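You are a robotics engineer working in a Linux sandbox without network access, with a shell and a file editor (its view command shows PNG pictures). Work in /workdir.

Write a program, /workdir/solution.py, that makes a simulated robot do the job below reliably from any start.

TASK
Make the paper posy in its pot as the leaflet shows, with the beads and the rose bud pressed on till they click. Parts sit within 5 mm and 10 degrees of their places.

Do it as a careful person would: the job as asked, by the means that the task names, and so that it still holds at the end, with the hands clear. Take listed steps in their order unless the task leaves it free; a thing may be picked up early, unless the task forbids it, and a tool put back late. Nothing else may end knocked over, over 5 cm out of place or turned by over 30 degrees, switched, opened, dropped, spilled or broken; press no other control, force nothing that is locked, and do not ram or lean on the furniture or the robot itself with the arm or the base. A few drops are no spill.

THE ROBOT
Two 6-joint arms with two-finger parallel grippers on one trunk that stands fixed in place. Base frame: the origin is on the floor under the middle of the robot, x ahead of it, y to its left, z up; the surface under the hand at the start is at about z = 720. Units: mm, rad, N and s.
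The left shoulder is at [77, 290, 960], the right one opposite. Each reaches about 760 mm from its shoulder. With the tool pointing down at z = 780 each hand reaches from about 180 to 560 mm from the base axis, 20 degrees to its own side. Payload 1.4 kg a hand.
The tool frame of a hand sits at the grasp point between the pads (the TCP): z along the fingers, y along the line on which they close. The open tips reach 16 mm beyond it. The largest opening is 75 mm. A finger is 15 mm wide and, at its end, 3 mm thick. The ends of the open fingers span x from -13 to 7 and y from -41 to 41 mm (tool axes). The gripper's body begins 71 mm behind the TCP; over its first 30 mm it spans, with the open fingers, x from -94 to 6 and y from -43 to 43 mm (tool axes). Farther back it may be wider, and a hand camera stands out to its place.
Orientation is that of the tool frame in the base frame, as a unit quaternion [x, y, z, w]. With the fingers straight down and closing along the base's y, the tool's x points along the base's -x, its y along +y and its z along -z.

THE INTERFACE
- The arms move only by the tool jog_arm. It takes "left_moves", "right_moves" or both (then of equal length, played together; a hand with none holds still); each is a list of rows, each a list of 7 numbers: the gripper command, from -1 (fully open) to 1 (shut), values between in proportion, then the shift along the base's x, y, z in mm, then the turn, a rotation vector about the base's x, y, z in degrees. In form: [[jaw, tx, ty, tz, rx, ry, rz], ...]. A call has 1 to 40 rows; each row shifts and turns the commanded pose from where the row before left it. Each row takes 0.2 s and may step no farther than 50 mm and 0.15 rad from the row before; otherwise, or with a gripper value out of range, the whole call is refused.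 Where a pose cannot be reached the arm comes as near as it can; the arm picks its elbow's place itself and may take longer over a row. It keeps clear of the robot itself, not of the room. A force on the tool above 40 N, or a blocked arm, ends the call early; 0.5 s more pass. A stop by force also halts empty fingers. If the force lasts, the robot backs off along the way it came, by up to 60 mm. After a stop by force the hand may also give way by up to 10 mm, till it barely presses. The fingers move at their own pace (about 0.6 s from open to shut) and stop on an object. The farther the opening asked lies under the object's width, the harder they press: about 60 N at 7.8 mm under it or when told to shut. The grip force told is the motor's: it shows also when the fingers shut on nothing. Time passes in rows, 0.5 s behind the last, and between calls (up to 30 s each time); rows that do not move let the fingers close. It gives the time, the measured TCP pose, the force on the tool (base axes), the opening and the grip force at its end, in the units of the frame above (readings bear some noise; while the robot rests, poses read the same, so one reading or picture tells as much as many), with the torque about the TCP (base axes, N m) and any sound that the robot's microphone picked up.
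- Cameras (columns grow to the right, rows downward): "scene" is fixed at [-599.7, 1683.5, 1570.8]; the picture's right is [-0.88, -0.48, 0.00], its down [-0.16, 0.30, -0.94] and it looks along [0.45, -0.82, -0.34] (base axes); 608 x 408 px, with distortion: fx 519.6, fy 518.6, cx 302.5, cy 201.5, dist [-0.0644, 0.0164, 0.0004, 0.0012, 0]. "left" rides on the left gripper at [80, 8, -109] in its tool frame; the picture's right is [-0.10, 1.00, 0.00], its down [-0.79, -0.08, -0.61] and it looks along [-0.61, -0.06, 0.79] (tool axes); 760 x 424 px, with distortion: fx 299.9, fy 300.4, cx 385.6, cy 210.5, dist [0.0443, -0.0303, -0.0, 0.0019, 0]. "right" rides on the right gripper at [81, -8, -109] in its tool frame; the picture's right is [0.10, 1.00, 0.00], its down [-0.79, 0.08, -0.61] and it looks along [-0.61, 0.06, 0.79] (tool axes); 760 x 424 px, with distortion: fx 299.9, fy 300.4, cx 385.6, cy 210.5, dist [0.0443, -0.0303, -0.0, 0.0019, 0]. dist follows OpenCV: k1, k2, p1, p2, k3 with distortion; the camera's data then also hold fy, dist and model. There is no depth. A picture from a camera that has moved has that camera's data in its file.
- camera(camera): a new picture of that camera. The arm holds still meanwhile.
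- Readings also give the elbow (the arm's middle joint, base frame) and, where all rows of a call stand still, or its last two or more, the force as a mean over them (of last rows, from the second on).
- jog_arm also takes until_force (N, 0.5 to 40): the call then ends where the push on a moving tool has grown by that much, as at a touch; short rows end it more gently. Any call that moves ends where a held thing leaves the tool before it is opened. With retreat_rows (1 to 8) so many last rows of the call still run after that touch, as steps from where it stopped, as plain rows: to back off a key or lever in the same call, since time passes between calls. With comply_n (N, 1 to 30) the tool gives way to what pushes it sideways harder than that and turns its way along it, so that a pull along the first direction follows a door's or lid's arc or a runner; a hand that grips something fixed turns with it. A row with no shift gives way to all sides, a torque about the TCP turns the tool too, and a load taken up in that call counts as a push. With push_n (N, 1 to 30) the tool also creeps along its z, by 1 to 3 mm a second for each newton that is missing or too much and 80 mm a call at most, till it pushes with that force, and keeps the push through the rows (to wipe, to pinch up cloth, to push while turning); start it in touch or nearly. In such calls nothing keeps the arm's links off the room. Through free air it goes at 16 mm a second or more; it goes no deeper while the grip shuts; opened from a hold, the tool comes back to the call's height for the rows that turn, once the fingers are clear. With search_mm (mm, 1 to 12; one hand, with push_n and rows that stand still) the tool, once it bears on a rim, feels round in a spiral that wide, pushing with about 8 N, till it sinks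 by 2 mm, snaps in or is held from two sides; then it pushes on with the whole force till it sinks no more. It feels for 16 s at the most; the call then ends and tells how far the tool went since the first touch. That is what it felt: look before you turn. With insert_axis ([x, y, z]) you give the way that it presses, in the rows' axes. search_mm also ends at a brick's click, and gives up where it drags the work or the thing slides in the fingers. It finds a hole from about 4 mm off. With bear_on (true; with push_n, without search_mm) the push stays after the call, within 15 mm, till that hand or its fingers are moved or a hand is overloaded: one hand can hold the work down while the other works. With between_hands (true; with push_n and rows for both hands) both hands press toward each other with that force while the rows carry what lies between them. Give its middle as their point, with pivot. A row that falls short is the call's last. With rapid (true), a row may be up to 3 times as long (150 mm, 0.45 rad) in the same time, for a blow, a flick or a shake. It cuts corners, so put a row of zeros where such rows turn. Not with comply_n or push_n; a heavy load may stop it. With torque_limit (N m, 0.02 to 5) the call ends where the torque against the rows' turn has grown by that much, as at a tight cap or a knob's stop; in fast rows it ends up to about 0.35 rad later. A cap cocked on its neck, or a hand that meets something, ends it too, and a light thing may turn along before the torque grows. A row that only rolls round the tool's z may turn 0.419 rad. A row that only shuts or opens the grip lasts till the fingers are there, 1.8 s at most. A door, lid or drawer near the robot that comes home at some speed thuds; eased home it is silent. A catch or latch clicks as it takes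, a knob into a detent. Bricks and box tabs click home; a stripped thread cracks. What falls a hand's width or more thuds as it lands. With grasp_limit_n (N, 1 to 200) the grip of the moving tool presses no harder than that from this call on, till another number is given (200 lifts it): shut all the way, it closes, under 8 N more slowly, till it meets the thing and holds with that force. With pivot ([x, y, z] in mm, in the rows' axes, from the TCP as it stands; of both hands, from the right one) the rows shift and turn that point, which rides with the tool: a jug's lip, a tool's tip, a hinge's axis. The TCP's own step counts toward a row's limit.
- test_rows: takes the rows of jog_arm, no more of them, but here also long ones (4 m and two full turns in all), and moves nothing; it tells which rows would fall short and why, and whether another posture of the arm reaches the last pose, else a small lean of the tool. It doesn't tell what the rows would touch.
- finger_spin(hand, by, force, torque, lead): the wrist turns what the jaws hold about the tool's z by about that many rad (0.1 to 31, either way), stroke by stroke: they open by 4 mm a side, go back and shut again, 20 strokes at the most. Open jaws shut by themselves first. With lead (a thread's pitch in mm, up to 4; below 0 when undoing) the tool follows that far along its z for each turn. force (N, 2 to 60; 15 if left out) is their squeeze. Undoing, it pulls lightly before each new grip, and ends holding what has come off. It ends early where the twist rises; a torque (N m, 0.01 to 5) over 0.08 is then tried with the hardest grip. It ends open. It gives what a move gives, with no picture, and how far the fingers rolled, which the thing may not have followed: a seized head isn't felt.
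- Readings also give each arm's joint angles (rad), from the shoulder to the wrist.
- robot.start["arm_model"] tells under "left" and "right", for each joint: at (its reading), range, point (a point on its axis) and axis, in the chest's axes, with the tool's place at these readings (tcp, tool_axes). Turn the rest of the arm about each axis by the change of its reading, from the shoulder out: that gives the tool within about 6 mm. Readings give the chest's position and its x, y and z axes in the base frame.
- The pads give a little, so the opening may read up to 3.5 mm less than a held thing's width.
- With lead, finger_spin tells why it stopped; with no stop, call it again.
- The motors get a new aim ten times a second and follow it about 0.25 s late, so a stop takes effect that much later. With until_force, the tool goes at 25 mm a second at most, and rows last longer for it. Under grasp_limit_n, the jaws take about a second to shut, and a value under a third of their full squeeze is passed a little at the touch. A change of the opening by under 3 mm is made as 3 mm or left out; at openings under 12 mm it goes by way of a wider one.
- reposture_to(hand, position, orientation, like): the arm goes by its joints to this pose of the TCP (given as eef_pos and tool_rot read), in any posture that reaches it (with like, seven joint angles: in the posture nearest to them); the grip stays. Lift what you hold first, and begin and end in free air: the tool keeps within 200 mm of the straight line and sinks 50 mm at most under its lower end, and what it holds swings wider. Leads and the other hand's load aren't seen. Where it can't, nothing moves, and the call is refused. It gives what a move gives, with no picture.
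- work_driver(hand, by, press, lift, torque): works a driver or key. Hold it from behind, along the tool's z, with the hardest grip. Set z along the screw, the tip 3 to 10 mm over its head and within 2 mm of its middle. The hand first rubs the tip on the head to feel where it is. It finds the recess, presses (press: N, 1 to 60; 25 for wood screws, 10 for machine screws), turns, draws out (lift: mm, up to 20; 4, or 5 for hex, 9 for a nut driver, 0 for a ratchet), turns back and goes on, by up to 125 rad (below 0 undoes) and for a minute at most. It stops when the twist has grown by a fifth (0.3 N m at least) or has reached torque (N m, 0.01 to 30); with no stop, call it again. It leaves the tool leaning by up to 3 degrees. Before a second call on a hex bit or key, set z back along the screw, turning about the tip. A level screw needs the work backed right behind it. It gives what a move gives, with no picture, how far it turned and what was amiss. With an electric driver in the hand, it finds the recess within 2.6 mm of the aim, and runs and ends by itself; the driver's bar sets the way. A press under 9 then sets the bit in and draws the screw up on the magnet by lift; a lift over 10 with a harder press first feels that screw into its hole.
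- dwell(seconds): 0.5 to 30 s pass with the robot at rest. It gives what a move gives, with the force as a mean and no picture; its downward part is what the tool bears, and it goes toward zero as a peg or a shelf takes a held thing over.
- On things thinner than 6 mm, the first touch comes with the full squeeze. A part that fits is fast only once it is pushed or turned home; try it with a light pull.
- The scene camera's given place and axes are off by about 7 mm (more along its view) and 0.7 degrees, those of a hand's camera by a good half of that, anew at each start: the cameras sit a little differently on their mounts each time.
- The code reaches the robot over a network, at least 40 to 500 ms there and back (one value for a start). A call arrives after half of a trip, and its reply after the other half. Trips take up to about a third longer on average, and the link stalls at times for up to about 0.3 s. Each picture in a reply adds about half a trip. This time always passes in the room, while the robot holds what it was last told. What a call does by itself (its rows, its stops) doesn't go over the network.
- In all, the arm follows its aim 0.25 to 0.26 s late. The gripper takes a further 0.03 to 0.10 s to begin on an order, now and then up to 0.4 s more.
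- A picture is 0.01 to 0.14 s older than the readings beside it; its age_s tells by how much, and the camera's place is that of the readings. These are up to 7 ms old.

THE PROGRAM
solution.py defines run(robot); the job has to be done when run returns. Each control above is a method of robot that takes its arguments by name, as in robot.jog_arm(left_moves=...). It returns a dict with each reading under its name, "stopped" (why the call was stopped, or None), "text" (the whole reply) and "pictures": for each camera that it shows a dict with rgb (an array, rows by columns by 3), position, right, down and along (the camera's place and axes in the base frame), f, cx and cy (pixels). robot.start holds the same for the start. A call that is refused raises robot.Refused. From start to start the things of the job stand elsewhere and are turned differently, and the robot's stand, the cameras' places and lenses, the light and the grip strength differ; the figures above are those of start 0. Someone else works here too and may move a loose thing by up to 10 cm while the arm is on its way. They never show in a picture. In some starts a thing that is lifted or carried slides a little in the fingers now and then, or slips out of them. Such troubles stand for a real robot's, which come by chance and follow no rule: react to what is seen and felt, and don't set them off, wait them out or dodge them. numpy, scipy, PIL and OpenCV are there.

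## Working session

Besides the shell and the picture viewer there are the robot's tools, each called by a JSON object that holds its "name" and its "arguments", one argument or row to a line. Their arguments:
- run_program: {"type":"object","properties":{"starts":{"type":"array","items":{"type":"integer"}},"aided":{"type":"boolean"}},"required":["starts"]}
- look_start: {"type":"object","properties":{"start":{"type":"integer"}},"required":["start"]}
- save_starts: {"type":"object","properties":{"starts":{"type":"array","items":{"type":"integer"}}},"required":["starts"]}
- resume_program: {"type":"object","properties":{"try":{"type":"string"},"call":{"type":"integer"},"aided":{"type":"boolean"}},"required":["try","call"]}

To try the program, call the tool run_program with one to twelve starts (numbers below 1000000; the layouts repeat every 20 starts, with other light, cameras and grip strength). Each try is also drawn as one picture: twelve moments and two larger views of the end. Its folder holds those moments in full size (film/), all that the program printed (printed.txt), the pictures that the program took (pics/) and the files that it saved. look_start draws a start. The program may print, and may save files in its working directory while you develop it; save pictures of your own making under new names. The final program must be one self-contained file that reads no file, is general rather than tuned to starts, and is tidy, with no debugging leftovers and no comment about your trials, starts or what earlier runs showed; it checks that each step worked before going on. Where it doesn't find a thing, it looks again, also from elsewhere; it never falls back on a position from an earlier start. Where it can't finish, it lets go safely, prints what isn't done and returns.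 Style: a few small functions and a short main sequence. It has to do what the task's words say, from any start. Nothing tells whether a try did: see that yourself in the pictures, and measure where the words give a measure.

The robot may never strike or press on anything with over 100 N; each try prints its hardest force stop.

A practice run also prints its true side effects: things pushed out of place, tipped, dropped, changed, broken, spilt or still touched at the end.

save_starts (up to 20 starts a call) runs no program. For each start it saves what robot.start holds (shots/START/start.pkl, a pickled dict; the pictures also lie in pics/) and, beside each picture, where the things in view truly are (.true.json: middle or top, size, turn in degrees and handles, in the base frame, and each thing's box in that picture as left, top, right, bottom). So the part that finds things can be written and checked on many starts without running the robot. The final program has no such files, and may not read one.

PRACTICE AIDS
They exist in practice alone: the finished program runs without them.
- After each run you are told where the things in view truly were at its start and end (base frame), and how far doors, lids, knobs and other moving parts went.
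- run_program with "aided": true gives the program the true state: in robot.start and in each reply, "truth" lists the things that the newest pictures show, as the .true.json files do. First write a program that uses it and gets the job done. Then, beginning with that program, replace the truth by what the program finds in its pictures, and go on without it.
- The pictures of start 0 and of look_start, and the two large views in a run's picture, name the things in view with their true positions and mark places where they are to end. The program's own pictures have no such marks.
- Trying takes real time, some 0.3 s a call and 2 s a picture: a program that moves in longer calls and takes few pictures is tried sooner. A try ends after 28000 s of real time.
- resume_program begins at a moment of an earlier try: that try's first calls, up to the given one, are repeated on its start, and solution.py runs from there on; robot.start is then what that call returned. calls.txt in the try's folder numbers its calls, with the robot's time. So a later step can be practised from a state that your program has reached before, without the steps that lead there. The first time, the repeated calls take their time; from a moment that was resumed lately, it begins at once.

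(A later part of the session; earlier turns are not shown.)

```bash
cd /workdir && cat dev/src/e_calibrate.py dev/src/f_space.py
```

```text
# ---------------------------------------------------------------- calibration

def find_fingers(arm, views):
    """Sets the camera's mount by the open fingers, which stand still in all views. Returns how sure it is."""
    still = dict(views[0].picture, rgb=np.median([view.raw for view in views], axis=0))
    tips = Shape(*[((boxes([FINGER[0] * [1, 1, 0, 0, 1], *FINGER[:3]]) + 37.5 * Y) * [1, side, 1], DARK) for side in (1, -1)])
    sighting = (tips, View(still, arm.given_mount), lambda x: arm.given_mount @ inverse(nudge(arm.given_mount, x)), ())
    fit = max((Fit([sighting], MOUNT_SPREAD, (12, 8, 5, 3, 2, 1.5), np.r_[guess, 0, 0, 0])
               for guess in (np.zeros(3), *np.eye(3) * 6, *np.eye(3) * -6)), key=Fit.support)
    arm.errors[2] = fit.x
    return fit.spread + np.diag([0.3, 0.3, 0.3, 0.002, 0.002, 0.002]) ** 2


def features(view):
    grey = cv2.cvtColor(view.raw, cv2.COLOR_RGB2GRAY)
    points, looks = cv2.SIFT_create(1200, contrastThreshold=0.02).detectAndCompute(grey, view.free)
    if len(points) < 20:
        return np.zeros((1, 2)), np.zeros((1, 128), np.float32), np.ones(1)
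    return (view.slopes([np.subtract(point.pt, 0.25) for point in points]), np.sqrt(looks / looks.sum(1, keepdims=True)),
            np.array([point.size for point in points]))


def matches(one, other):
    alike = one[1] @ other[1].T
    rows, best = np.arange(len(alike)), alike.argmax(1)
    mutual, first = alike.argmax(0)[best] == rows, alike[rows, best]
    alike[rows, best] = 0
    pairs = np.c_[rows, best][mutual & (1 - first < 0.55 * (1 - alike.max(1)))]
    if len(pairs) < 16:
        return pairs[:0]
    _, fits = cv2.findEssentialMat(one[0][pairs[:, 0]], other[0][pairs[:, 1]], np.eye(3), cv2.RANSAC, 0.999, 0.7 / 300)
    return pairs[fits[:, 0] > 0] if fits is not None and fits.sum() >= 14 else pairs[:0]


def landmarks(views):
    """Points seen in three views or more, and for each sighting of one: its view, its point, its slopes, its weight."""
    found = [features(view) for view in views]
    first = np.cumsum([0] + [len(f[0]) for f in found])
    links = np.concatenate([matches(found[i], found[j]) + first[[i, j]]
                            for i, j in itertools.combinations(range(len(views)), 2)])
    track = connected_components(coo_matrix((np.ones(len(links)), links.T), (first[-1],) * 2), directed=False)[1]
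    slopes, sizes = (np.concatenate([f[k] for f in found]) for k in (0, 2))
    source = np.repeat(np.arange(len(views)), np.diff(first))
    cameras = np.array([view.camera for view in views])[source]
    rays = unit(np.einsum("nij,nj->ni", cameras[:, :3, :3], np.c_[slopes, np.ones(len(slopes))]))
    points, members = [], []
    for number in np.flatnonzero(np.bincount(track) >= 3):
        seen = np.flatnonzero(track == number)
        across, eyes = np.eye(3) - rays[seen, :, None] * rays[seen, None], cameras[seen, :3, 3]
        if len(set(source[seen])) == len(seen) and np.linalg.eigvalsh(across.mean(0))[0] > 0.008:
            point = np.linalg.solve(across.sum(0), np.einsum("nij,nj->i", across, eyes))
            if 100 < ((point - eyes) * rays[seen]).sum(1).min() < 900:
                points.append(point)
                members.append(seen)
    if len(points) < 100:
        raise Trouble("the cameras see too little to calibrate the arms")
    seen = np.concatenate(members)
    which = np.repeat(np.arange(len(points)), [len(m) for m in members])
    return np.array(points), (source[seen], which, slopes[seen], 1 / (1 + (sizes[seen] / 5) ** 2))


def place_view(view, wobble=0.0):
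    arm = view.arm
    view.tool = arm.tool_at(arm.true_joints(*view.posture) + wobble)
    view.camera = view.tool @ arm.mount
    return view.camera


def camera_slopes(view, wobble):
    """How the view's camera moves with each of its arm's errors."""
    camera, errors, columns = place_view(view, wobble), view.arm.errors.reshape(-1), []
    for k in range(len(errors)):
        errors[k] += 1e-5
        columns.append(twist_between(camera, place_view(view, wobble)) / 1e-5)
        errors[k] -= 1e-5
    view.camera = camera
    return np.transpose(columns)


def normal_equations(cameras, points, sightings, scale):
    """Least squares of the sightings with the points solved out: matrix and gradient for the cameras' twists, a
    function that gives the points' step from these twists, and the errors in pixels."""
    source, which, slopes, weight = sightings
    axes, away = cameras[source, :3, :3], points[which] - cameras[source, :3, 3]
    p = np.einsum("nji,nj->ni", axes, away)
    error = 300 * (p[:, :2] / p[:, 2:] - slopes)
    miss = np.linalg.norm(error, axis=1)
    root = np.sqrt(weight / (1 + (miss / scale) ** 2))[:, None] / max(scale / 2, 0.5)
    by_point = axes.transpose(0, 2, 1)
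    by_point = (by_point[:, :2] - (p[:, :2] / p[:, 2:])[..., None] * by_point[:, 2:]) * (300 * root / p[:, 2:])[..., None]
    by_camera = np.concatenate([-by_point, np.cross(by_point, away[:, None])], 2)
    rows, count = np.arange(error.size + 1), len(error)
    a = bsr_matrix((by_camera, source, rows[:count + 1]), (2 * count, 6 * len(cameras)))
    b = bsr_matrix((by_point, which, rows[:count + 1]), (2 * count, 3 * len(points)))
    blocks = np.tile(np.eye(3) * 1e-6, (len(points), 1, 1))
    np.add.at(blocks, which, by_point.transpose(0, 2, 1) @ by_point)
    solve = bsr_matrix((np.linalg.inv(blocks), rows[:len(points)], rows[:len(points) + 1]))
    error, mixed = (error * root).ravel(), (b.T @ a).toarray()
    alone, along = solve @ (b.T @ error), solve @ mixed
    return ((a.T @ a).toarray() - mixed.T @ along, a.T @ error - mixed.T @ alone,
            lambda twists: -(alone + along @ twists).reshape(-1, 3), miss)


def calibrate(robot, views):
    """Finds the errors of both arms, by making all views agree on the landmarks that they share."""
    spreads = []
    for arm, foot in ((robot.right, 1e-3), (robot.left, 1)):
        mount = find_fingers(arm, [view for view in views if view.arm is arm])
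        spreads += [np.eye(6) * (2.5 * DEG) ** 2, np.diag(0.3 * SAG + 0.02 * DEG) ** 2, mount,
                    np.diag(foot * np.repeat([15, 0.7 * DEG], 3)) ** 2]
    for view in views:
        place_view(view)
        view.jaws = gripper(75).triangles(view.tool)
    points, sightings = landmarks(views)
    prior = np.linalg.inv(block_diag(*spreads, np.eye(6 * len(views)) * (0.05 * DEG) ** 2))
    x = np.zeros(len(prior))
    for scale in np.r_[np.geomspace(30, 0.5, 9), 0.5, 0.5]:
        slope = np.zeros((len(views), 6, len(x)))
        for k, view in enumerate(views):
            own, first = camera_slopes(view, x[48 + 6 * k:][:6]), 24 * robot.arms.index(view.arm)
            slope[k, :, first:first + 24], slope[k, :, 48 + 6 * k:54 + 6 * k] = own, own[:, :6]
        slope = slope.reshape(-1, len(x))
        matrix, gradient, follow, miss = normal_equations(np.array([v.camera for v in views]), points, sightings, scale)
        step = -np.linalg.solve(slope.T @ matrix @ slope + prior, slope.T @ gradient + prior @ x)
        x, points = x + step, points + follow(slope @ step)
        for arm, change in zip(robot.arms, step[:48].reshape(2, 4, 6)):
            arm.errors += change
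    if np.median(miss) > 0.8:
        raise Trouble("the views of the two arms don't agree")
    for k, view in enumerate(views):
        place_view(view, x[48 + 6 * k:][:6])
        view.jaws = gripper(75).triangles(view.tool)
    note("calibrated", len(points), len(miss), np.median(miss), x[48:].reshape(-1, 6).std(0) / DEG)
    return points


MOUNT_SPREAD = np.repeat([5, 0.4 * DEG], 3)




# ---------------------------------------------------------------- free space

def balls(a, b, radius):
    count = int(np.linalg.norm(np.subtract(b, a)) / (1.3 * radius)) + 2
    return np.c_[np.linspace(a, b, count), np.full(count, radius)]


LINK_BALLS = [(1, balls((0, 0, 60), (0, 0, 264), 40)), (2, balls((0, 0, 60), (245, 0, 60), 36)),
              (3, balls((0, 0, 0), (70, 0, -20), 34)), (3, balls((45, 0, -74), (70, 0, -74), 38))]


@functools.lru_cache(None)
def hand_balls(side, opening):
    """Balls (x, y, z, radius) that fill the hand, in the tool's frame."""
    rows = [balls((-81, y, -73), (-5, y, -73), 14) for y in (-41, -20, 0, 20, 41)]
    rows += [balls((-44, 0, -100), (-44, 0, -175), 35), balls((-10, 0, -123), (70, 0, -123), 13),
             balls((86, -16 * side, -120), (86, 0, -120), 22)]
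    z = FINGER[0, 4] - 1
    while z > -60:
        back, front, inner, outer = (np.interp(-z, -FINGER[:, 4], column) for column in FINGER.T[:4])
        r = (outer - inner) / 2
        rows += [balls((back + r, y, z), (front - r, y, z), r) for y in np.array([1, -1]) * (opening / 2 + inner + r)]
        z -= max(1.3 * r, 3)
    return np.concatenate(rows)


def arm_balls(arm, joints, opening, carried=np.zeros((0, 3))):
    """Centres (posture, ball, xyz) and radii of the balls that fill an arm and what it carries."""
    chain = arm.footing @ frames(arm.side, np.atleast_2d(joints))
    groups = [*LINK_BALLS, (6, hand_balls(arm.side, round(opening))), (6, np.c_[carried, np.ones(len(carried))])]
    centres = [group[:, :3] @ chain[:, k, :3, :3].transpose(0, 2, 1) + chain[:, k, None, :3, 3] for k, group in groups]
    return np.concatenate(centres, 1), np.concatenate([group[:, 3] for _, group in groups])


def block(frame, low, high):
    return inverse(frame @ pose(np.add(low, high) / 2)), np.subtract(high, low) / 2


def furniture(bench, leaflet):
    """Blocks for the two walls, the leaflets, the card rack and the robot's trunk."""
    return [block(bench, (-900, -500, -50), (400, -420, 900)), block(bench, (299, -500, -50), (400, 900, 900)),
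            block(leaflet, (0, -217, 0), (120, 217, 310)),
            block(bench @ shift(x=88) @ about(Y, 30), (0, 400, 0), (120, 900, 310)),
            block(bench, (-162, 356, 0), (93, 490, 30)), block(bench, (-152, 364, 0), (80, 480, 148)),
            block(np.eye(4), (-300, -390, 0), (150, 390, 915))]


class Space:
    """Tells how far an arm keeps from the table, the furniture, the given points of things and the other arm. In a
    tight space the fingertips may graze the table, and the hand comes closer to everything."""

    def __init__(self, bench, blocks, points, other=None, postures=(), tight=False):
        self.level, self.blocks, self.clouds = inverse(bench @ shift(z=-2 * tight))[2], blocks, [(cKDTree(points), 0)]
        self.margin, self.leeway = (4, 3) if tight else (8, 0)
        if other is not None:
            centres, radii = arm_balls(other, np.array([other.joints, *postures]), other.opening, other.carried)
            around = unit(grid_of(*[(-1, 0, 1)] * 3).reshape(-1, 3))
            self.clouds.append((cKDTree((centres[:, :, None] + radii[:, None, None] * around).reshape(-1, 3)), 28))

    def gap(self, arm, joints, opening, carried=np.zeros((0, 3)), most=15.0):
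        """The least distance for each posture, less what has to be kept from furniture and arm; at most most."""
        centres, radii = arm_balls(arm, joints, opening, carried)
        radii = radii - self.leeway * (radii > 20)
        gaps = np.minimum((centres @ self.level[:3] + self.level[3] - radii).min(1), most)
        for frame, half in self.blocks:
            outside = abs(carry(frame, centres)) - half
            distance = np.linalg.norm(np.maximum(outside, 0), axis=2) + np.minimum(outside.max(2), 0)
            gaps = np.minimum(gaps, (distance - radii - np.minimum(radii, self.margin)).min(1))
        for tree, keep in self.clouds:
            for group in (radii < 7, radii >= 7):
                rest = gaps > -5
                distance = tree.query(centres[rest][:, group], distance_upper_bound=radii[group].max() + keep + most)[0]
                gaps[rest] = np.minimum(gaps[rest], (distance - radii[group]).min(1) - keep)
        return gaps

    def rate(self, arm, tools, opening):
        """The gap and the joints' slack for an array of tool poses; the gap is -9 where the slack is too small."""
        joints = arm.reach(tools)
        slack = arm.slack(joints)
        gaps, usable = np.full(slack.shape, -9.0), slack > 0.06
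        if usable.any():
            distinct, back = np.unique(joints[usable].round(4), axis=0, return_inverse=True)
            gaps[usable] = np.concatenate([self.gap(arm, part, opening) for part in
                                           np.array_split(distinct, len(distinct) // 400 + 1)])[back.ravel()]
        return gaps, slack


def sweep(arm, corners, step=22.0):
    """Postures along straight lines in joint space, about step mm apart at the hand and slower at the end."""
    path = []
    for a, b in zip(corners, corners[1:]):
        tools = arm.tool_at(np.linspace(a, b, 9))
        moves = np.array([twist_between(s, t) for s, t in zip(tools, tools[1:])])
        length = 8 * max(np.linalg.norm(moves[:, :3], axis=1).max(), 210 * np.linalg.norm(moves[:, 3:], axis=1).max(),
                         150 * abs(b - a).max() / 8)
        count = int(length / step) + 1
        shares = np.arange(1, count + 1) / count
        if count > 1 or length > step / 3:
            shares = np.r_[shares[:-1], 1 - 0.5 / count, 1 - 0.15 / count, 1]
        path += list(a + np.outer(shares, b - a))


def straight(arm, a, b, step=5.0):
    """Postures that take the tool along a straight line from pose a to pose b."""
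    twist = twist_between(a, b)
    count = int(max(np.linalg.norm(twist[:3]), 200 * np.linalg.norm(twist[3:])) / step) + 1
    return arm.reach(np.array([nudge(a, twist * share) for share in np.arange(1, count + 1) / count]))


def aimed(place, yaw, pitch, lean=0):
    """A tool pose that heads yaw degrees to the left, pitch forward from straight down and leans sideways."""
    return pose(place) @ about(Z, yaw) @ about(Y, -pitch) @ about(X, lean) @ DOWN


def home(arm):
    return arm.reach(aimed((290, -345 * arm.side, 1170), -10 * arm.side, 45))


def detour(arm, joints, dice):
    """A posture near the given one: lifted and drawn back, or bent toward home, and otherwise changed by chance."""
    tool, size = arm.tool_at(joints), dice.uniform(0.15, 1)
    if dice.random() < 0.5:
        return joints + size * (0.4 * dice.normal(size=6) + dice.random() * (home(arm) - joints))
    ways = np.array([Z, -tool[:3, 2], unit((foot_of(arm.side) - tool)[:3, 3] * [1, 1, 0])])
    return arm.reach(pose(size * (110 * dice.random(3) ** 2 @ ways + 30 * dice.normal(size=3))) @ tool)


def route(space, arm, goal, effort=500):
    """A clear path of postures to the goal, or None. Trees of detours grow from both ends till they meet."""
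    ends, hand = np.array([arm.joints, goal]), (arm.opening, arm.carried)
    gaps, dice = space.gap(arm, ends, *hand), np.random.default_rng()

    def clear(a, b):
        fine = sweep(arm, [a, b], 9.0)[::-1]
        away = np.linalg.norm(arm.tool_at(fine)[:, None, :3, 3] - arm.tool_at(ends)[:, :3, 3], axis=2)
        needed = np.minimum((gaps - 1.5 + 0.1 * away).min(1), 13)
        return all((space.gap(arm, fine[k::6], *hand) >= needed[k::6]).all() for k in range(min(len(fine), 6)))

    def shortened(corners):
        far = next(k for k in range(len(corners) - 1, 0, -1) if k == 1 or clear(corners[0], corners[k]))
        return [corners[0], *(shortened(corners[far:]) if far < len(corners) - 1 else corners[far:])]

    if gaps[1] < -4:
        return None
    if clear(*ends):
        return sweep(arm, ends)
    trees = [[[end]] for end in ends]
    for k in range(effort):
        own, other = trees[k % 2], trees[1 - k % 2]
        branch = own[int(len(own) * dice.random() ** 2)]
        tip = detour(arm, branch[-1], dice)
        if arm.slack(tip) > 0.05 and clear(branch[-1], tip):
            own.append([*branch, tip])
            for meeting in sorted(other, key=lambda way: np.linalg.norm(way[-1] - tip) * dice.uniform(1, 2))[:2]:
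                if clear(tip, meeting[-1]):
                    return sweep(arm, shortened([*own[-1], *meeting[::-1]][::1 - 2 * (k % 2)]))
    return None


# Where each hand looks from at first, for the right one: place, yaw, pitch and lean. The left one's are mirrored.
SURVEY = [((250, -300, 1000), 0, 0, 0), ((290, -300, 975), -35, 5, -12), ((400, -300, 985), -25, 22, -15),
          ((480, -270, 985), 20, 28, 10), ((410, -190, 1020), 55, 18, 0), ((330, -130, 965), -20, -8, 12),
          ((470, -80, 965), -10, 30, -10), ((470, -20, 950), 50, 32, 18), ((340, -10, 925), 85, -6, -14),
          ((290, -90, 1010), 25, 28, -22), ((260, -150, 945), 60, 12, 22)]


def survey(robot):
    views = []
    for arm in robot.arms:
        robot.follow(arm, sweep(arm, [arm.joints, home(arm)]))
    for arm in robot.arms:
        for (x, y, z), yaw, pitch, lean in SURVEY:
            tool = aimed((x, y * arm.side, z), yaw * arm.side, pitch, lean * arm.side)
            robot.follow(arm, sweep(arm, [arm.joints, arm.reach(tool)]), rest=2)
            views.append(robot.look(arm))
        robot.follow(arm, sweep(arm, [arm.joints, home(arm)]))
    return views
```

```bash
cd /workdir && cat dev/src/g_find.py
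```

```text
# ---------------------------------------------------------------- finding the things

class Thing:
    """A part or fixture that rides on its parent: the bench, a hand or another part. A loose part has a colour to find
    it by, and lies as rest tells in about one of its turns."""

    def __init__(self, things, name, shape, colour=None, turns=(0,), rest=np.eye(4)):
        things.append(self)
        self.name, self.form, self.colour, self.turns, self.rest = name, shape, colour, turns, rest
        self.things = things
        self.parent = self.local = self.hinge = self.give = self.last = self.forms = self.first = None
        self.shape, self.shown, self.doubts = shape, False, 0
        self.height = shape.corners[:, 2].max()
        self.middle = Z * self.height / 2
        self.radius = np.linalg.norm(shape.corners - self.middle, axis=1).max()

    def attach(self, parent, place, give=(0,) * 6, hinge=None):
        """give tells by how many mm and degrees it may be off, along and about the axes of the hinge."""
        self.parent, self.local = parent, place if parent is None else inverse(parent.pose) @ place
        self.hinge = self.local if hinge is None else inverse(parent.pose) @ hinge
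        self.give, self.shape, self.forms, self.first = give * IN_DEGREES, self.form, [self.form], self.local
        self.doubts = 0
        return self

    def straighten(self):
        """Takes back what a firmly held thing seems to have moved in the ways that the fingers don't allow."""
        if isinstance(self.parent, Arm) and not self.parent.grip.soft:
            twist = twist_between(np.eye(4), inverse(self.hinge) @ self.local @ inverse(self.first) @ self.hinge)
            self.local = self.hinge @ displace(twist * [1, 0, 1, 0, 1, 0]) @ inverse(self.hinge) @ self.first

    def has_turned(self, local):
        return np.linalg.norm(twist_between(local, self.local)[3:]) > 15 * DEG

    def family(self):
        """The thing and all that rides on it."""
        return [self, *[rider for thing in self.things if thing.parent is self and thing.local is not None for rider in thing.family()]]

    def lose(self):
        self.last, self.local, self.shape = self.last if self.pose is None else self.pose, None, self.form

    @property
    def pose(self):
        """None while it isn't known."""
        if self.parent is None or self.local is None:
            return self.local
        outer = self.parent.pose
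        return None if outer is None else outer @ self.local

    @property
    def centre(self):
        return carry(self.pose, self.middle)


def level_map(views, stains, frame, xs, ys, known=()):
    """The mean of the stains, one for each view, at each point of a grid in the frame's plane, apart from known things."""
    points = carry(frame, grid_of(xs, ys, [0.0])[:, :, 0])
    total, weight = 0, 0.5
    for view, stain in zip(views, stains):
        pixels, free = view.project(points), view.free.copy()
        for corners in known:
            outline = view.project(corners[view.depth(corners) > 30])
            if len(outline) > 2:
                hull = np.int32(cv2.convexHull(np.float32(outline)))
                cv2.polylines(cv2.fillConvexPoly(free, hull, 0), [hull], True, 0, 4)
        value, free = np.moveaxis(sample([stain, free], pixels), -1, 0)
        seen = free * view.holds(pixels) * (view.depth(points) > 60) * (300 / np.linalg.norm(points - view.eye, axis=2)) ** 2
        total, weight = total + value * seen / 255, weight + seen
    return total / weight


def peaks(scores, apart, count):
    tops = np.argwhere((scores == cv2.dilate(scores, np.ones((apart, apart)))) & (scores > 0.05))
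    return tops[np.argsort(-scores[tuple(tops.T)])][:count]


def best_views(views, point, count, screens_for=lambda view: ()):
    """The nearest views that show the point."""
    around = point + np.r_[np.eye(3), -np.eye(2, 3)] * 8
    near = sorted(views, key=lambda view: np.linalg.norm(view.eye - point))
    shown = (view for view in near if view.depth(point) > 50 and view.holds(view.project(point), 12)
             and hidden(view, around, screens_for(view)).mean() < 0.5)
    return list(itertools.islice(shown, count))


LEAF_PLACES = [shift(0, y, 6) for y in (-134, -200, -266)]
STEM_PLACES = [shift(0, y, 6) for y in (175, 225, 275, 125)]
RACKED = [(LEAF, t) for t in LEAF_PLACES] + list(zip([SHORT_STEM] * 3 + [LONG_STEM], STEM_PLACES))


def find_bench(views):
    """The pose of the bench, by the row of leaves and stems and by their racks."""
    xs, ys = np.arange(330, 700, 3.0), np.arange(-650, 480, 3.0)
    green = cv2.GaussianBlur(level_map(views, [view.maps[GREEN] for view in views], shift(z=TABLE + 62), xs, ys), (0, 0), 1)
    guesses = grid_of(np.arange(400, 630, 3.0), np.arange(-300, 100, 3.0), np.arange(-10, 10.1, 1) * DEG).reshape(-1, 3)
    scores = 0
    for _, t in RACKED:
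        x, y = guesses[:, 0] - t[1, 3] * np.sin(guesses[:, 2]), guesses[:, 1] + t[1, 3] * np.cos(guesses[:, 2])
        scores = scores + np.sqrt(green[np.int32((x - xs[0]) / 3 + 0.5), np.int32((y - ys[0]) / 3 + 0.5)])
    x, y, yaw = guesses[scores.argmax()]
    rough = shift(x, y, TABLE) @ turn(Z * yaw)
    sightings = [(shape, view, lambda x, t=t: nudge(rough, x) @ t, ()) for shape, t in RACKED
                 for view in best_views(views, carry(rough @ t, 60 * Z), 4)]
    sigma = np.repeat([15, 1.5 * DEG], 3)
    fit = max((Fit(sightings, sigma, (9, 5, 3), [0, 0, z, 0, 0, 0]) for z in (-14, 0, 14)), key=Fit.support)
    sightings += [(RACKS, view, lambda x: nudge(rough, x), ()) for view in views]
    fit = Fit(sightings, sigma, (3, 2, 1.5), fit.x)
    note("bench", nudge(rough, fit.x)[:3, 3], fit.x[3:] / DEG, fit.support())
    if fit.support() < 0.2:
        raise Trouble("the racks weren't found")
    return nudge(rough, fit.x)


def find_leaflet(bench, views, landmarks):
    """The pose of the leaflet's foot (x into the sheet, z up along it), by its print and its white edge."""
    x, y, z = carry(inverse(bench), landmarks).T
    terms, ahead = np.c_[np.ones(len(y)), y, z], (x > 60) & (x < 290) & (abs(y) < 300) & (z > 10)
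    weight = ahead * 1.0
    for _ in range(20):
        plane = np.linalg.lstsq(terms * weight[:, None], x * weight, rcond=None)[0]
        weight = ahead / np.hypot(1, (terms @ plane - x) / 2)
    sheet = bench @ shift(plane[0]) @ turn(-Z * np.arctan(plane[1])) @ turn(Y * np.arctan(plane[2]))
    ys = np.arange(-400, 400, 3.0)
    white = level_map(views, [view.maps[PALE] for view in views], sheet @ about(Y, -90), np.arange(6, 40, 3.0), ys).mean(0)
    return sheet @ shift(y=ys[70 + np.convolve(white, np.ones(141), "valid").argmax()])


def band_shade(place, view):
    """How much lighter a bud's top half is than its foot half: below 0 if it lies so, for the top has a dark band."""
    across = np.cross(Z, carry(inverse(place), view.eye))
    spots = grid_of([-3, 0, 3], [5, 7, 9, 11, 16, 18, 20, 22])
    points = 8 * unit(np.cross(across, Z)) + spots[..., :1] * unit(across) + spots[..., 1:] * Z
    red = sample(view.rgb[:1], view.project(carry(place, points))) + 1
    return np.log(red[:, 4:].mean() / red[:, :4].mean())


class Scene:
    """The bench and all things on it."""

    def __init__(self, robot, views, landmarks):
        self.robot, self.bench = robot, find_bench(views)
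        self.leaflet = find_leaflet(self.bench, views, landmarks)
        self.things = []
        new = functools.partial(Thing, self.things)
        self.racks = new("racks", RACKS).attach(None, self.bench)
        racked = [new("leaf" if shape is LEAF else "stem", shape).attach(self.racks, self.bench @ t, RACKED_GIVE)
                  for shape, t in RACKED]
        self.leaves, self.stems, self.long_stem = racked[:3], racked[3:6], racked[6]
        self.pot = new("pot", POT, GREEN, range(0, 120, 15))
        self.cups = [new("large cup", LARGE_CUP, RED, (0, 36)), new("middle cup", MIDDLE_CUP, RED, (0, 36)),
                     new("small cup", SMALL_CUP, RED, (0, 45))]
        self.bud = new("bud", BUD, RED, (0, 45, 90, 135), ON_ITS_SIDE)
        self.calyx = new("calyx", CALYX, GREEN, (0, 24, 48))
        self.flowers = [new("star flower", FLOWER, PALE, (0, 20, 40)) for _ in range(3)]
        self.beads = [new("bead", BEAD, YELLOW) for _ in range(3)]
        self.loose = self.things[self.things.index(self.pot):]

    def placed(self, without=()):
        return [thing for thing in self.things if thing.pose is not None and thing not in without]

    def standing(self, without=()):
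        """The things that are in no hand, apart from these and what rides on them."""
        held = [arm.held for arm in self.robot.arms if arm.held is not None]
        return self.placed([rider for thing in (*without, *held) for rider in thing.family()])

    def space(self, without=(), other=None, postures=(), tight=False):
        points = np.concatenate([carry(thing.pose, thing.shape.skin) for thing in self.standing(without)])
        blocks = furniture(self.bench, self.leaflet)
        if self.pot.pose is None and self.pot.last is not None:
            blocks.append(block(self.pot.last, (-190, -190, -400), (190, 190, 205 if self.pot.family()[1:] else 90)))
        return Space(self.bench, blocks, points, other, postures, tight)

    def way_to(self, thing):
        """The direction from which a thing is taken."""
        return (self.bench if thing.parent is self.racks else thing.pose)[:3, 2]

    def lay(self, thing, place):
        thing.attach(self.racks, place, LYING_GIVE, pose(carry(place, thing.middle), self.bench[:3, :3]))

    def screens(self, view, point, radius, without=()):
        """The triangles of the things that may stand between a view and a ball round the point."""
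        line, found = point - view.eye, [LEAFLET.triangles(self.leaflet)]
        for thing in self.placed(without):
            nearest = view.eye + line * np.clip((thing.centre - view.eye) @ line / (line @ line), 0, 1)
            if np.linalg.norm(thing.centre - nearest) < thing.radius + radius:
                found.append(thing.shape.triangles(thing.pose))
        return found

    def fit_lying(self, thing, views, spot):
        """The pose and support of the thing if it lies about this spot (x, y) of the bench."""
        def place(x):
            return self.bench @ shift(*(spot + x[:2]), x[2]) @ turn(Z * x[3]) @ thing.rest

        def screens(view):
            return self.screens(view, centre, thing.radius, [thing])

        centre = carry(place(np.zeros(4)), thing.middle)
        sightings = [(thing.shape, view, place, screens(view)) for view in best_views(views, centre, 6, screens)]
        if not sightings:
            return None, 0.0
        sigma = [8, 8, 0.5, 3]
        fit = max((Fit(sightings[:3], sigma, (7, 4, 2), [0, 0, 0, angle * DEG]) for angle in thing.turns), key=Fit.support)
        if 0.4 * SURE < fit.support() < 1.3 * SURE:
            fit = max((Fit(sightings[:3], sigma, (7, 4, 2), [x, y, 0, angle * DEG]) for angle in thing.turns
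                       for x, y in ((0, 0), (9, 0), (-9, 0), (0, 9), (0, -9))), key=Fit.support)
        fit = Fit(sightings, sigma, (3, 1.5), fit.x)
        if thing is self.bud and sum(band_shade(place(fit.x), view) for _, view, _, _ in sightings[:3]) > 0:
            fit = Fit(sightings, sigma, (3, 1.5), fit.x + [0, 0, 0, np.pi])
        return place(fit.x), fit.support()

    def spots(self, thing, views, count):
        """Where on the bench the views show the thing's colour, apart from the things that are known."""
        xs, ys = np.arange(-240, 290, 3.0), np.arange(-410, 355, 3.0)
        height = 62 if thing is self.pot else carry(thing.rest, thing.middle)[2]
        known = [carry(other.pose, other.shape.corners) for other in self.placed([thing, self.racks])]
        known += [*carry(self.bench, RACKS.corners).reshape(2, -1, 3), carry(self.leaflet, LEAFLET_FACE)]
        stains = [view.detail if thing.colour == PALE else view.maps[thing.colour] for view in views]
        scores = level_map(views, stains, self.bench @ shift(z=height), xs, ys, known)
        scores = cv2.GaussianBlur(scores, (0, 0), thing.radius / (5.5 if thing.colour == PALE else 9), borderType=cv2.BORDER_CONSTANT)
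        places = grid_of(xs, ys)
        return places[tuple(peaks(scores, 9, count).T)]

    def find_posy(self, views):
        """Looks for the pot by its green and that of the leaves and stems in it, and tells whether it was found."""
        pot, xs, ys = self.pot, np.arange(-240, 290, 3.0), np.arange(-410, 355, 3.0)
        with self.imagined():
            self.lay(pot, np.eye(4))
            points = np.concatenate([carry(thing.pose, thing.form.skin) for thing in pot.family()
                                     if thing.form in (POT, LEAF, SHORT_STEM, LONG_STEM)])
        points = points[points[:, 2] > 62][::9]
        layers = np.int32(points[:, 2] / 8)
        maps = {k: np.pad(level_map(views, [view.maps[GREEN] for view in views], self.bench @ shift(z=8 * k + 4), xs, ys), 50)
                for k in set(layers)}
        guesses = []
        for angle in range(-180, 180, 5):
            attitude = inverse(self.bench)[:3, :3] @ (pot.last @ about(Z, angle))[:3, :3]
            cells = np.int32((points @ attitude.T)[:, :2] / 3 + 50.5)
            scores = sum(maps[k][i:i + len(xs), j:j + len(ys)] for k, (i, j) in zip(layers, cells))
            spot = grid_of(xs, ys).reshape(-1, 2)[scores.argmax()]
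            guesses.append((scores.max() * (1 - abs(angle) / 2000), self.bench @ pose((*spot, 0), attitude)))
        self.lay(pot, max(guesses, key=lambda guess: guess[0])[1])
        support = self.search(pot, best_views(views, pot.centre, 4), SHIFTS, 0.4)
        note("posy", pot.pose[:3, 3], support)
        if support < SURE:
            pot.local = None
        return support >= SURE

    def find(self, thing, views):
        """Looks for a loose thing anywhere on the table, and tells whether it was found."""
        place, support = None, 0.0
        thing.lose()
        if thing is self.pot and thing.family()[1:]:
            return self.find_posy(views)
        for spot in self.spots(thing, views, 7):
            place, support = max((place, support), self.fit_lying(thing, views, spot), key=lambda fit: fit[1])
            if support > 1.5 * SURE and thing.colour != RED:
                break
        note(thing.name, None if place is None else np.round(place[:2, 3]), support)
        if support > SURE:
            self.lay(thing, place)
        return support > SURE

    def level(self, views):
        """Sets the height and the tilt of the bench by the parts that lie on it."""
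        things = [thing for thing in self.placed() if thing in self.loose]
        for thing in things:
            thing.give = np.array([3, 3, 3, 0, 0, 6]) * IN_DEGREES
            self.refine([thing], best_views(views, thing.centre, 8), (3, 2, 1.5))
        feet = np.array([(thing.local @ inverse(thing.rest))[:3, 3] for thing in things] + [(0, -200, 0), (0, 200, 0)])
        terms, weight = np.c_[np.ones(len(feet)), feet[:, :2]], np.ones(len(feet))
        for _ in range(5):
            plane = np.linalg.lstsq(terms * weight[:, None], feet[:, 2] * weight, rcond=None)[0]
            weight = 1 / np.hypot(1, (terms @ plane - feet[:, 2]) / 0.7)
        note("level", plane[0], plane[1:] / DEG, terms @ plane - feet[:, 2])
        self.bench = self.racks.local = self.bench @ shift(z=plane[0]) @ turn([plane[2], -plane[1], 0])
        for thing, foot in zip(things, feet):
            self.lay(thing, self.bench @ shift(z=-foot[2]) @ thing.local)

    def refine(self, things, views, spans=(5, 3, 2, 1.5)):
        """Fits the things to the views, as far as they give. Notes which ones are in sight, and returns each one's support."""
        for thing in things:
            thing.straighten()
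        gives = np.concatenate([thing.give for thing in things] + [[view.give] * 3 for view in views])
        free = gives > 0

        def spread(x):
            full = np.zeros(len(gives))
            full[free] = x
            return full

        def local(thing, x):
            return thing.hinge @ displace(spread(x)[6 * things.index(thing):][:6]) @ inverse(thing.hinge) @ thing.local

        parents = {thing: thing.parent.pose for thing in things}

        def place(thing, x):
            return (place(thing.parent, x) if thing.parent in things else parents[thing]) @ local(thing, x)

        sightings = [(thing.shape, view, lambda x, t=thing, k=k: pose(spread(x)[6 * len(things) + 3 * k:][:3]) @ place(t, x),
                      self.screens(view, thing.centre, thing.radius, [thing]))
                     for thing in things for k, view in enumerate(views)]
        fit = Fit(sightings, gives[free], spans)
        for thing, count in zip(things, fit.counts.reshape(len(things), -1).sum(1)):
            thing.local, thing.shown = local(thing, fit.x), count > 12
        return [fit.support(slice(k * len(views), (k + 1) * len(views))) for k in range(len(things))]

    def misplacement(self, view, things, sigma):
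        """The shift by which a view shows the things off their poses."""
        return Fit([(thing.shape, view, lambda x, t=thing.pose: pose(x) @ t, self.screens(view, thing.centre, thing.radius, [thing]))
                    for thing in things], sigma, (7, 4, 2, 1.5)).x

    def search(self, thing, views, twists, enough=1.0, riders=(), least=0.0):
        """Fits a thing from each of these twists (mm and degrees, in its hinge's axes) till the support is enough.
        A twist other than the first counts only with the least support."""
        fits = []
        for number, twist in enumerate(twists[~twists[:, thing.give == 0].any(1)]):
            for shape in thing.forms:
                with self.imagined():
                    thing.shape, thing.local = shape, thing.hinge @ displace(twist * IN_DEGREES) @ inverse(thing.hinge) @ thing.local
                    support = np.mean(self.refine([thing, *riders], views, (7, 4, 2, 1.5)))
                    if number == 0 or support > least:
                        fits.append((support - 0.07 * (number > 0), support, self.state()))
            merit, support, state = max(fits, key=lambda fit: fit[0])
            if merit > enough:
                break
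        self.restore(state)
        return support

    def state(self):
        return [dict(vars(thing)) for thing in self.things]

    def restore(self, state):
        for thing, values in zip(self.things, state):
            vars(thing).update(values)

    @contextlib.contextmanager
    def imagined(self):
        """Takes back whatever is done to the things meanwhile."""
        state = self.state()
        try:
            yield
        finally:
            self.restore(state)


TABLE, SURE = 720, 0.3
ON_ITS_SIDE = shift(-13.6, 0, 8.3) @ about(Y, 90)
RACKED_GIVE, LYING_GIVE = (0.8, 0.8, 0.4, 0.25, 0.25, 0.2), (2.5, 2.5, 1, 0, 0, 6)
LEAFLET = Shape((boxes([(0, 3, -210, 210, 0), (0, 3, -210, 210, 300)]), PALE))
LEAFLET_FACE = grid_of([-4], np.linspace(-223, 223, 12), np.linspace(0, 310, 9)).reshape(-1, 3)
```

```bash
cd /workdir && cat dev/src/h_plan.py
```

```text
# ---------------------------------------------------------------- planning

LIFT, SET_DOWN = 42, (10, 25, 42)
ANY_TURN, TILTS = range(0, 360, 15), (-25, -12, 0, 10, 20, 28, 35)


class Grip:
    """The ways to take a part: with its point contact between the fingers and depth mm from their tips, which keep
    above what lies floor mm under it, at any of the turns, tilts and leans. The part is width mm wide there and is
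    squeezed with force N; the fingers come open by one of the spares more. An awkward grip is come to aslant, the others along the part's axis."""

    def __init__(self, contact, width, force, depth, turns=ANY_TURN, tilts=TILTS, floor=99.0, flips=(0,), frame=np.eye(4),
                 spares=(18, 10)):
        self.contact, self.width, self.force, self.depth, self.floor = contact, width, force, depth, floor
        self.turns, self.flips, self.frame, self.soft = turns, flips, frame, force < 8
        self.awkward, self.lengths, self.openings = False, SET_DOWN, np.minimum(width + np.array(spares), 75)
        self.set_out(tilts, (0,))

    def set_out(self, tilts, leans):
        options = []
        for flip, lean, tilt in itertools.product(self.flips, leans, tilts):
            aside = 3.5 * np.sin(tilt * DEG) * (self.floor < 10)
            room = self.floor - 1 - (6 - abs(aside)) * np.sin(abs(tilt) * DEG) - (self.width / 2 + 5) * np.sin(abs(lean) * DEG)
            reach = np.clip(room / np.cos(tilt * DEG), min(self.depth, 1.5), self.depth)
            tool = pose(self.contact) @ about(Z, flip) @ about(X, lean) @ about(Y, -tilt) @ DOWN @ shift(-aside, 0, reach - 15)
            options.append((tool, abs(tilt) + 2 * abs(lean)))
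        tools, tilts = map(np.array, zip(*options))
        self.tools = np.concatenate([self.frame @ about(Z, spin) @ tools for spin in self.turns])
        self.tilts = np.tile(tilts, len(self.turns))

    def stretched(self, leans):
        """The same grip with many more attitudes, for a part that is hard to get at."""
        grip = copy.copy(self)
        grip.awkward, grip.lengths, grip.turns = True, (10, 25), range(0, 360, 6) if self.turns is ANY_TURN else self.turns
        grip.openings = np.r_[self.openings, self.width + 6]
        grip.set_out(range(-46, 57, 4), leans)
        return grip

    def ways(self, way, tools):
        """The directions from which the hand comes to these poses, for a part that comes away along the given one."""
        _, across, along = np.moveaxis(tools[..., :3, :3], -1, 0)
        return unit(way - across * (across @ way)[..., None] - along) if self.awkward else way


GRIPS = {
    POT: Grip((0, 0, 81), 11.6, 60, 4, tilts=(0, 15, 30, 42)),
    LEAF: Grip((0, 0, 72), 2, 25, 9, (90, 270), TILTS[2:]),
    SHORT_STEM: Grip((0, 0, 85), 3.6, 40, 9, tilts=(*TILTS, 42), floor=8.3),
    LONG_STEM: Grip((0, 0, 118), 3.6, 40, 11, tilts=(*TILTS, 42), floor=14),
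    FLOWER: Grip((0, 0, 16.5), 47.4, 3, 8, range(30, 390, 60), floor=16),
    CALYX: Grip((8.2, 0, 9), 50.2, 3, 6, range(0, 360, 72), floor=9, flips=(0, 180)),
    LARGE_CUP: Grip((0, 0, 20), 56, 3, 5),
    MIDDLE_CUP: Grip((0, 0, 20), 42, 3, 4),
    SMALL_CUP: Grip((0, 0, 20), 28.6, 3, 4),
    BEAD: Grip((0, 0, 6), 15.2, 45, 3.2, tilts=TILTS[:-1], floor=5.5),
    BUD: Grip((10, 0, 8.3), 16.6, 15, 5, (0,), (-33, *TILTS, 42), 8.3, (0, 180), inverse(ON_ITS_SIDE))}
LEANS = {POT: (0,), FLOWER: (-6, 0, 6), CALYX: (-5, 0, 5), BUD: range(-24, 25, 6)}
AWKWARD = {shape: grip.stretched(LEANS.get(shape, (-12, -6, 0, 6, 12))) for shape, grip in GRIPS.items()}
BUD_FROM_ABOVE = Grip((0, 0, 24.5), 16.6, 40, 3, tilts=(-12, 0, 10, 20), floor=4, spares=(5,))


class Seat:
    """Where a part belongs: on its host at this pose, in one of the spins. Its foot meets the host entry mm higher,
    and it is let go higher by one of the drops."""

    def __init__(self, host, local, entry, drops=(1,), spins=ANY_TURN, clicks=False):
        self.host, self.local, self.entry, self.drops, self.spins, self.clicks = host, local, entry, drops, spins, clicks
        self.clicked = False

    @property
    def pose(self):
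        return self.host.pose @ self.local

    def goals(self, drop):
        return np.array([self.pose @ shift(z=drop) @ about(Z, spin) for spin in self.spins])

    def offset(self, thing):
        """How far the thing's foot is beside and above the seat, and by how many degrees it leans."""
        within = inverse(self.pose) @ thing.pose
        return np.linalg.norm(within[:2, 3]), within[2, 3], angle_between(within[:3, 2], Z)


class Plan:
    """An arm, its grip, the tool's pose in the part's frame, the opening to come with and the part's pose at its goal."""

    def __init__(self, arm, grip, hold, opening, goal, merit):
        self.arm, self.grip, self.hold, self.opening, self.goal, self.merit = arm, grip, hold, opening, goal, merit


def ease(space, arm, tools, opening, way, lengths):
    """How freely the hand gets to each of these poses, coming down the given way; below 0 where it can't."""
    gaps, slack = space.rate(arm, tools, opening)
    score = np.where(gaps > 0.2, np.minimum(gaps + 4.5, 8), -9)
    for length in lengths:
        live = score > 0
        moved = tools[live]
        moved[:, :3, 3] += length * np.broadcast_to(way, (*tools.shape[:-2], 3))[live]
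        gaps, spare = space.rate(arm, moved, opening)
        score[live], slack[live] = np.minimum(score[live], np.where(gaps > 0.5, gaps + 1, -9)), np.minimum(slack[live], spare)
    return np.where(score > 0, score + 12 * np.minimum(slack, 0.3), -9)


def picks(scene, thing, arm, grip):
    """The holds that the arm can take on the thing: for each, how freely and with what opening."""
    if arm.held is thing and thing.pose is not None:
        return np.array([inverse(thing.local)]), np.array([12.0]), np.array([arm.opening])
    merits = np.full((1, len(grip.tools)), 12.0)
    if arm.held not in (None, thing) or isinstance(thing.parent, Arm) and thing.pose is not None:
        merits = -merits
    elif thing.pose is not None:
        space, ways = scene.space(tight=grip.awkward), grip.ways(scene.way_to(thing), thing.pose @ grip.tools)
        merits = np.array([ease(space, arm, thing.pose @ grip.tools, opening, ways, grip.lengths) - 1.5 * k
                           for k, opening in enumerate(grip.openings)])
    rated = merits.max(0) - 0.05 * grip.tilts
    usable = sorted(np.flatnonzero(merits.max(0) > 0), key=lambda k: -rated[k])[:12 if grip.awkward else None]
    return grip.tools[usable], rated[usable], grip.openings[merits.argmax(0)][usable]


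def easiest_grip(scene, thing):
    """The part's usual grip, or its awkward one where that leaves more room, and the arms that can take it so."""
    for grip in (GRIPS[thing.form], AWKWARD[thing.form]):
        merits = np.array([max(picks(scene, thing, arm, grip)[1], default=-9) for arm in scene.robot.arms])
        if merits.max() > 8:
            break
    return grip, [arm for arm, merit in zip(scene.robot.arms, merits) if merit > max(merits.max() - 3, -9)]


def plan_move(scene, thing, goals, way=None, lengths=None, grip=None):
    """The best way to take a thing and to let it go at one of the goals, which it nears down the way or which are on
    the table; or None. A thing whose pose isn't known counts as free to take."""
    grip, best = grip or GRIPS[thing.form], None
    space = scene.space([thing], tight=grip.awkward)
    for arm in scene.robot.arms:
        holds, merits, openings = picks(scene, thing, arm, grip)
        if not len(holds):
            continue
        tools = goals @ holds[:, None]
        if way is None:
            puts = ease(space, arm, tools, grip.width + 10, grip.ways(scene.bench[:3, 2], tools), grip.lengths)
        else:
            puts = ease(space, arm, tools, grip.width + 4, way, lengths)
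        merit = np.minimum(merits[:, None], puts) + 0.4 * merits[:, None] + 0.2 * puts
        k, g = np.unravel_index(np.where(puts > 0, merit, -99).argmax(), merit.shape)
        if puts[k, g] > 0 and (best is None or merit[k, g] > best.merit):
            best = Plan(arm, grip, holds[k], openings[k], goals[g], merit[k, g])
    return best


def plan_fit(scene, thing, seat):
    """The best way to bring a thing to its seat, with as little drop as the fingers leave room for; or None."""
    plans = []
    for drop in seat.drops:
        plan = plan_move(scene, thing, seat.goals(drop), seat.pose[:3, 2], (8, 20, seat.entry + 20 - drop))
        if plan is not None:
            plan.merit -= 0.5 * (drop - seat.drops[0])
            plans.append(plan)
            if plan.merit > FAIR:
                break
    return max(plans, key=lambda plan: plan.merit, default=None)


def merit_of(plan):
    return -50 if plan is None else plan.merit


def pair_off(scene, things, seats):
    """The pairs of thing and seat that are easiest all told, each with its plan; the easiest pair comes first."""
    plans = {(thing, seat): plan_fit(scene, thing, seat) for thing in things for seat in seats}
    pairs = max((list(zip(things, order)) for order in itertools.permutations(seats)),
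                key=lambda pairs: sum(min(merit_of(plans[pair]), FAIR) + 0.1 * merit_of(plans[pair]) for pair in pairs))
    return [(*pair, plans[pair]) for pair in sorted(pairs, key=lambda pair: -merit_of(plans[pair]))]


FAIR = 13


@functools.lru_cache(None)
def attitudes():
    return np.array([aimed((0, 0, 0), *angles) for angles in
                     itertools.product(range(-165, 181, 15), range(-24, 73, 12), (-50, -25, 0, 25, 50))])


def viewpoints(arm, point, distances):
    """Tool poses from which the hand's camera shows the point clear of the fingers, and the camera's places."""
    rays = unit(np.array([(x, y, 1) for x, y in ((0, -0.36), (-0.5, -0.36), (0.5, -0.36))])) @ arm.mount[:3, :3].T
    offsets = np.array([arm.mount[:3, 3] + distance * ray for distance in distances for ray in rays])
    tools = np.repeat(attitudes()[:, None], len(offsets), 1)
    tools[..., :3, 3] = point - np.einsum("aij,oj->aoi", attitudes()[:, :3, :3], offsets)
    tools = tools.reshape(-1, 4, 4)
    tools = tools[arm.slack(arm.reach(tools)) > 0.1]
    return tools, (tools @ arm.mount)[:, :3, 3]


def plan_view(scene, arm, marks, cost, without=(), postures=(), distances=(150, 190, 240, 300)):
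    """Postures, the best first, from which the arm sees the marks while the other arm takes the given postures; cost
    rates the directions from the marks to the eye."""
    other, point = scene.robot.other(arm), np.mean(marks, 0)
    tools, eyes = viewpoints(arm, point, distances)
    joints = arm.reach(tools)
    costs = cost(unit(eyes - point)) + np.linalg.norm(eyes - point, axis=1) / 100 + 0.25 * abs(joints - arm.joints).max(1)
    order = np.argsort(costs)[:1200]
    order = order[scene.space((), other, postures).gap(arm, joints[order], arm.opening) > 13]
    blinds = [gripper(round(other.opening)).triangles(other.tool_at([*postures, other.joints][0])), LEAFLET.triangles(scene.leaflet)]
    blinds = np.concatenate(blinds + [thing.shape.triangles(thing.pose) for thing in scene.placed(without)
                                      if np.linalg.norm(thing.centre - point) < thing.radius + 150])
    for mark in marks if len(order) else ():
        costs[order] += 6 / len(marks) * (cast(blinds, mark, unit(eyes[order] - mark))[0] < distances[0])
    return joints[order[np.argsort(costs[order])]]


def distance_from(arm, places):
    return np.linalg.norm((places - foot_of(arm.side)[:3, 3])[..., :2], axis=-1)


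def room_on_table(scene, without):
    """Level poses all over the table, and how far each is from the table's edge, the furniture and the things."""
    spots = grid_of(np.arange(-225, 100, 10.0), np.arange(-390, 350, 10.0)).reshape(-1, 2)
    points = np.concatenate([carry(inverse(scene.bench) @ thing.pose, thing.shape.skin[::4])
                             for thing in scene.standing(without)])
    x, y = spots.T
    room = np.min([cKDTree(points[:, :2]).query(spots)[0], x + 245, 80 - x, y + 400, 345 - y], axis=0)
    return np.array([scene.bench @ shift(*spot) for spot in spots]), room


def spread_out(places, costs, apart, count):
    """The cheapest places, each that far from the cheaper ones."""
    costs = costs.copy()
    for _ in range(count):
        if np.isfinite(costs.min()):
            place = places[costs.argmin()]
            costs[np.linalg.norm(places[:, :3, 3] - place[:3, 3], axis=1) < apart] = np.inf
            yield place


def plan_free_fit(scene, thing, seat):
    """The best way to bring a part to its seat if it could be taken anyhow."""
    with scene.imagined():
        thing.lose()
        return plan_fit(scene, thing, seat)


def plan_relay(scene, thing, onward=None):
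    """A plan that sets a loose part down clear of the posy, and so that it can be taken as the onward plan needs."""
    grip, takers = easiest_grip(scene, thing)
    if not takers:
        return None
    places, room = room_on_table(scene, [thing])
    spots, space = places[:, :3, 3], scene.space([thing])
    reach = np.min([distance_from(arm, spots) for arm in takers], axis=0)
    later = distance_from(onward.arm if onward else scene.robot.right, spots)
    costs = abs(reach - 370) + 0.5 * abs(later - 370) - 4 * np.minimum(room - thing.radius, 45)
    costs[(room < thing.radius + 12) | (np.linalg.norm((spots - scene.pot_place[:3, 3])[:, :2], axis=1) < POSY_RADIUS)] = np.inf
    plans, turns = [], np.array([about(Z, angle) @ thing.rest for angle in ANY_TURN])
    for place in spread_out(places, costs, 40, 60):
        goals = place @ turns
        if onward:
            goals = goals[ease(space, onward.arm, goals @ onward.hold, onward.opening, scene.bench[:3, 2], SET_DOWN) > 7]
        if len(goals) and (plan := plan_move(scene, thing, goals, grip=grip)):
            plans.append(plan)
            if plan.merit > FAIR or len(plans) > 3:
                break
    return max(plans, key=merit_of, default=None)


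def plan_drag(scene, thing):
    """An arm, its pose with the shut fingertips on the hub of a flat part, and a step that pulls the part nearer."""
    space, up, plans = scene.space([thing], tight=True), scene.bench[:3, 2], []
    angles = list(itertools.product(range(-180, 180, 9), range(0, 61, 6), range(-120, 121, 20)))
    tools = np.array([aimed(carry(thing.pose, Z * (3.5 + 6 * np.sin(pitch * DEG))), yaw, pitch) @ about(Z, roll) @ shift(z=-15)
                      for yaw, pitch, roll in angles])
    skin = carry(shift(z=6) @ thing.pose, thing.form.skin[::5])
    for arm in scene.robot.arms:
        merits = ease(space, arm, tools, 0, up, (10, 25)) - 0.02 * np.array(angles)[:, 1]
        inward = unit(np.cross(up, np.cross((foot_of(arm.side) - thing.pose)[:3, 3], up)))
        for k, angle, length in itertools.product(np.argsort(-merits)[:12], (0, -25, 25, -50, 50), (70, 45)):
            step = carry(about(up, angle), inward * length)
            path = straight(arm, tools[k], pose(step) @ tools[k], 10)
            if merits[k] > 0 and arm.slack(path).min() > 0.06:
                gap = space.gap(arm, path, 0, carry(inverse(tools[k]), skin)).min()
                plans.append((min(gap, merits[k]) + length / 20 - abs(angle) / 40 if gap > 0 else -9, arm, tools[k], step))
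    merit, *plan = max(plans, key=lambda plan: plan[0], default=[-9])
    if merit < 0:
        raise Trouble(f"there is no way to get at the {thing.name}")
    return plan


POSY_RADIUS = 135
```

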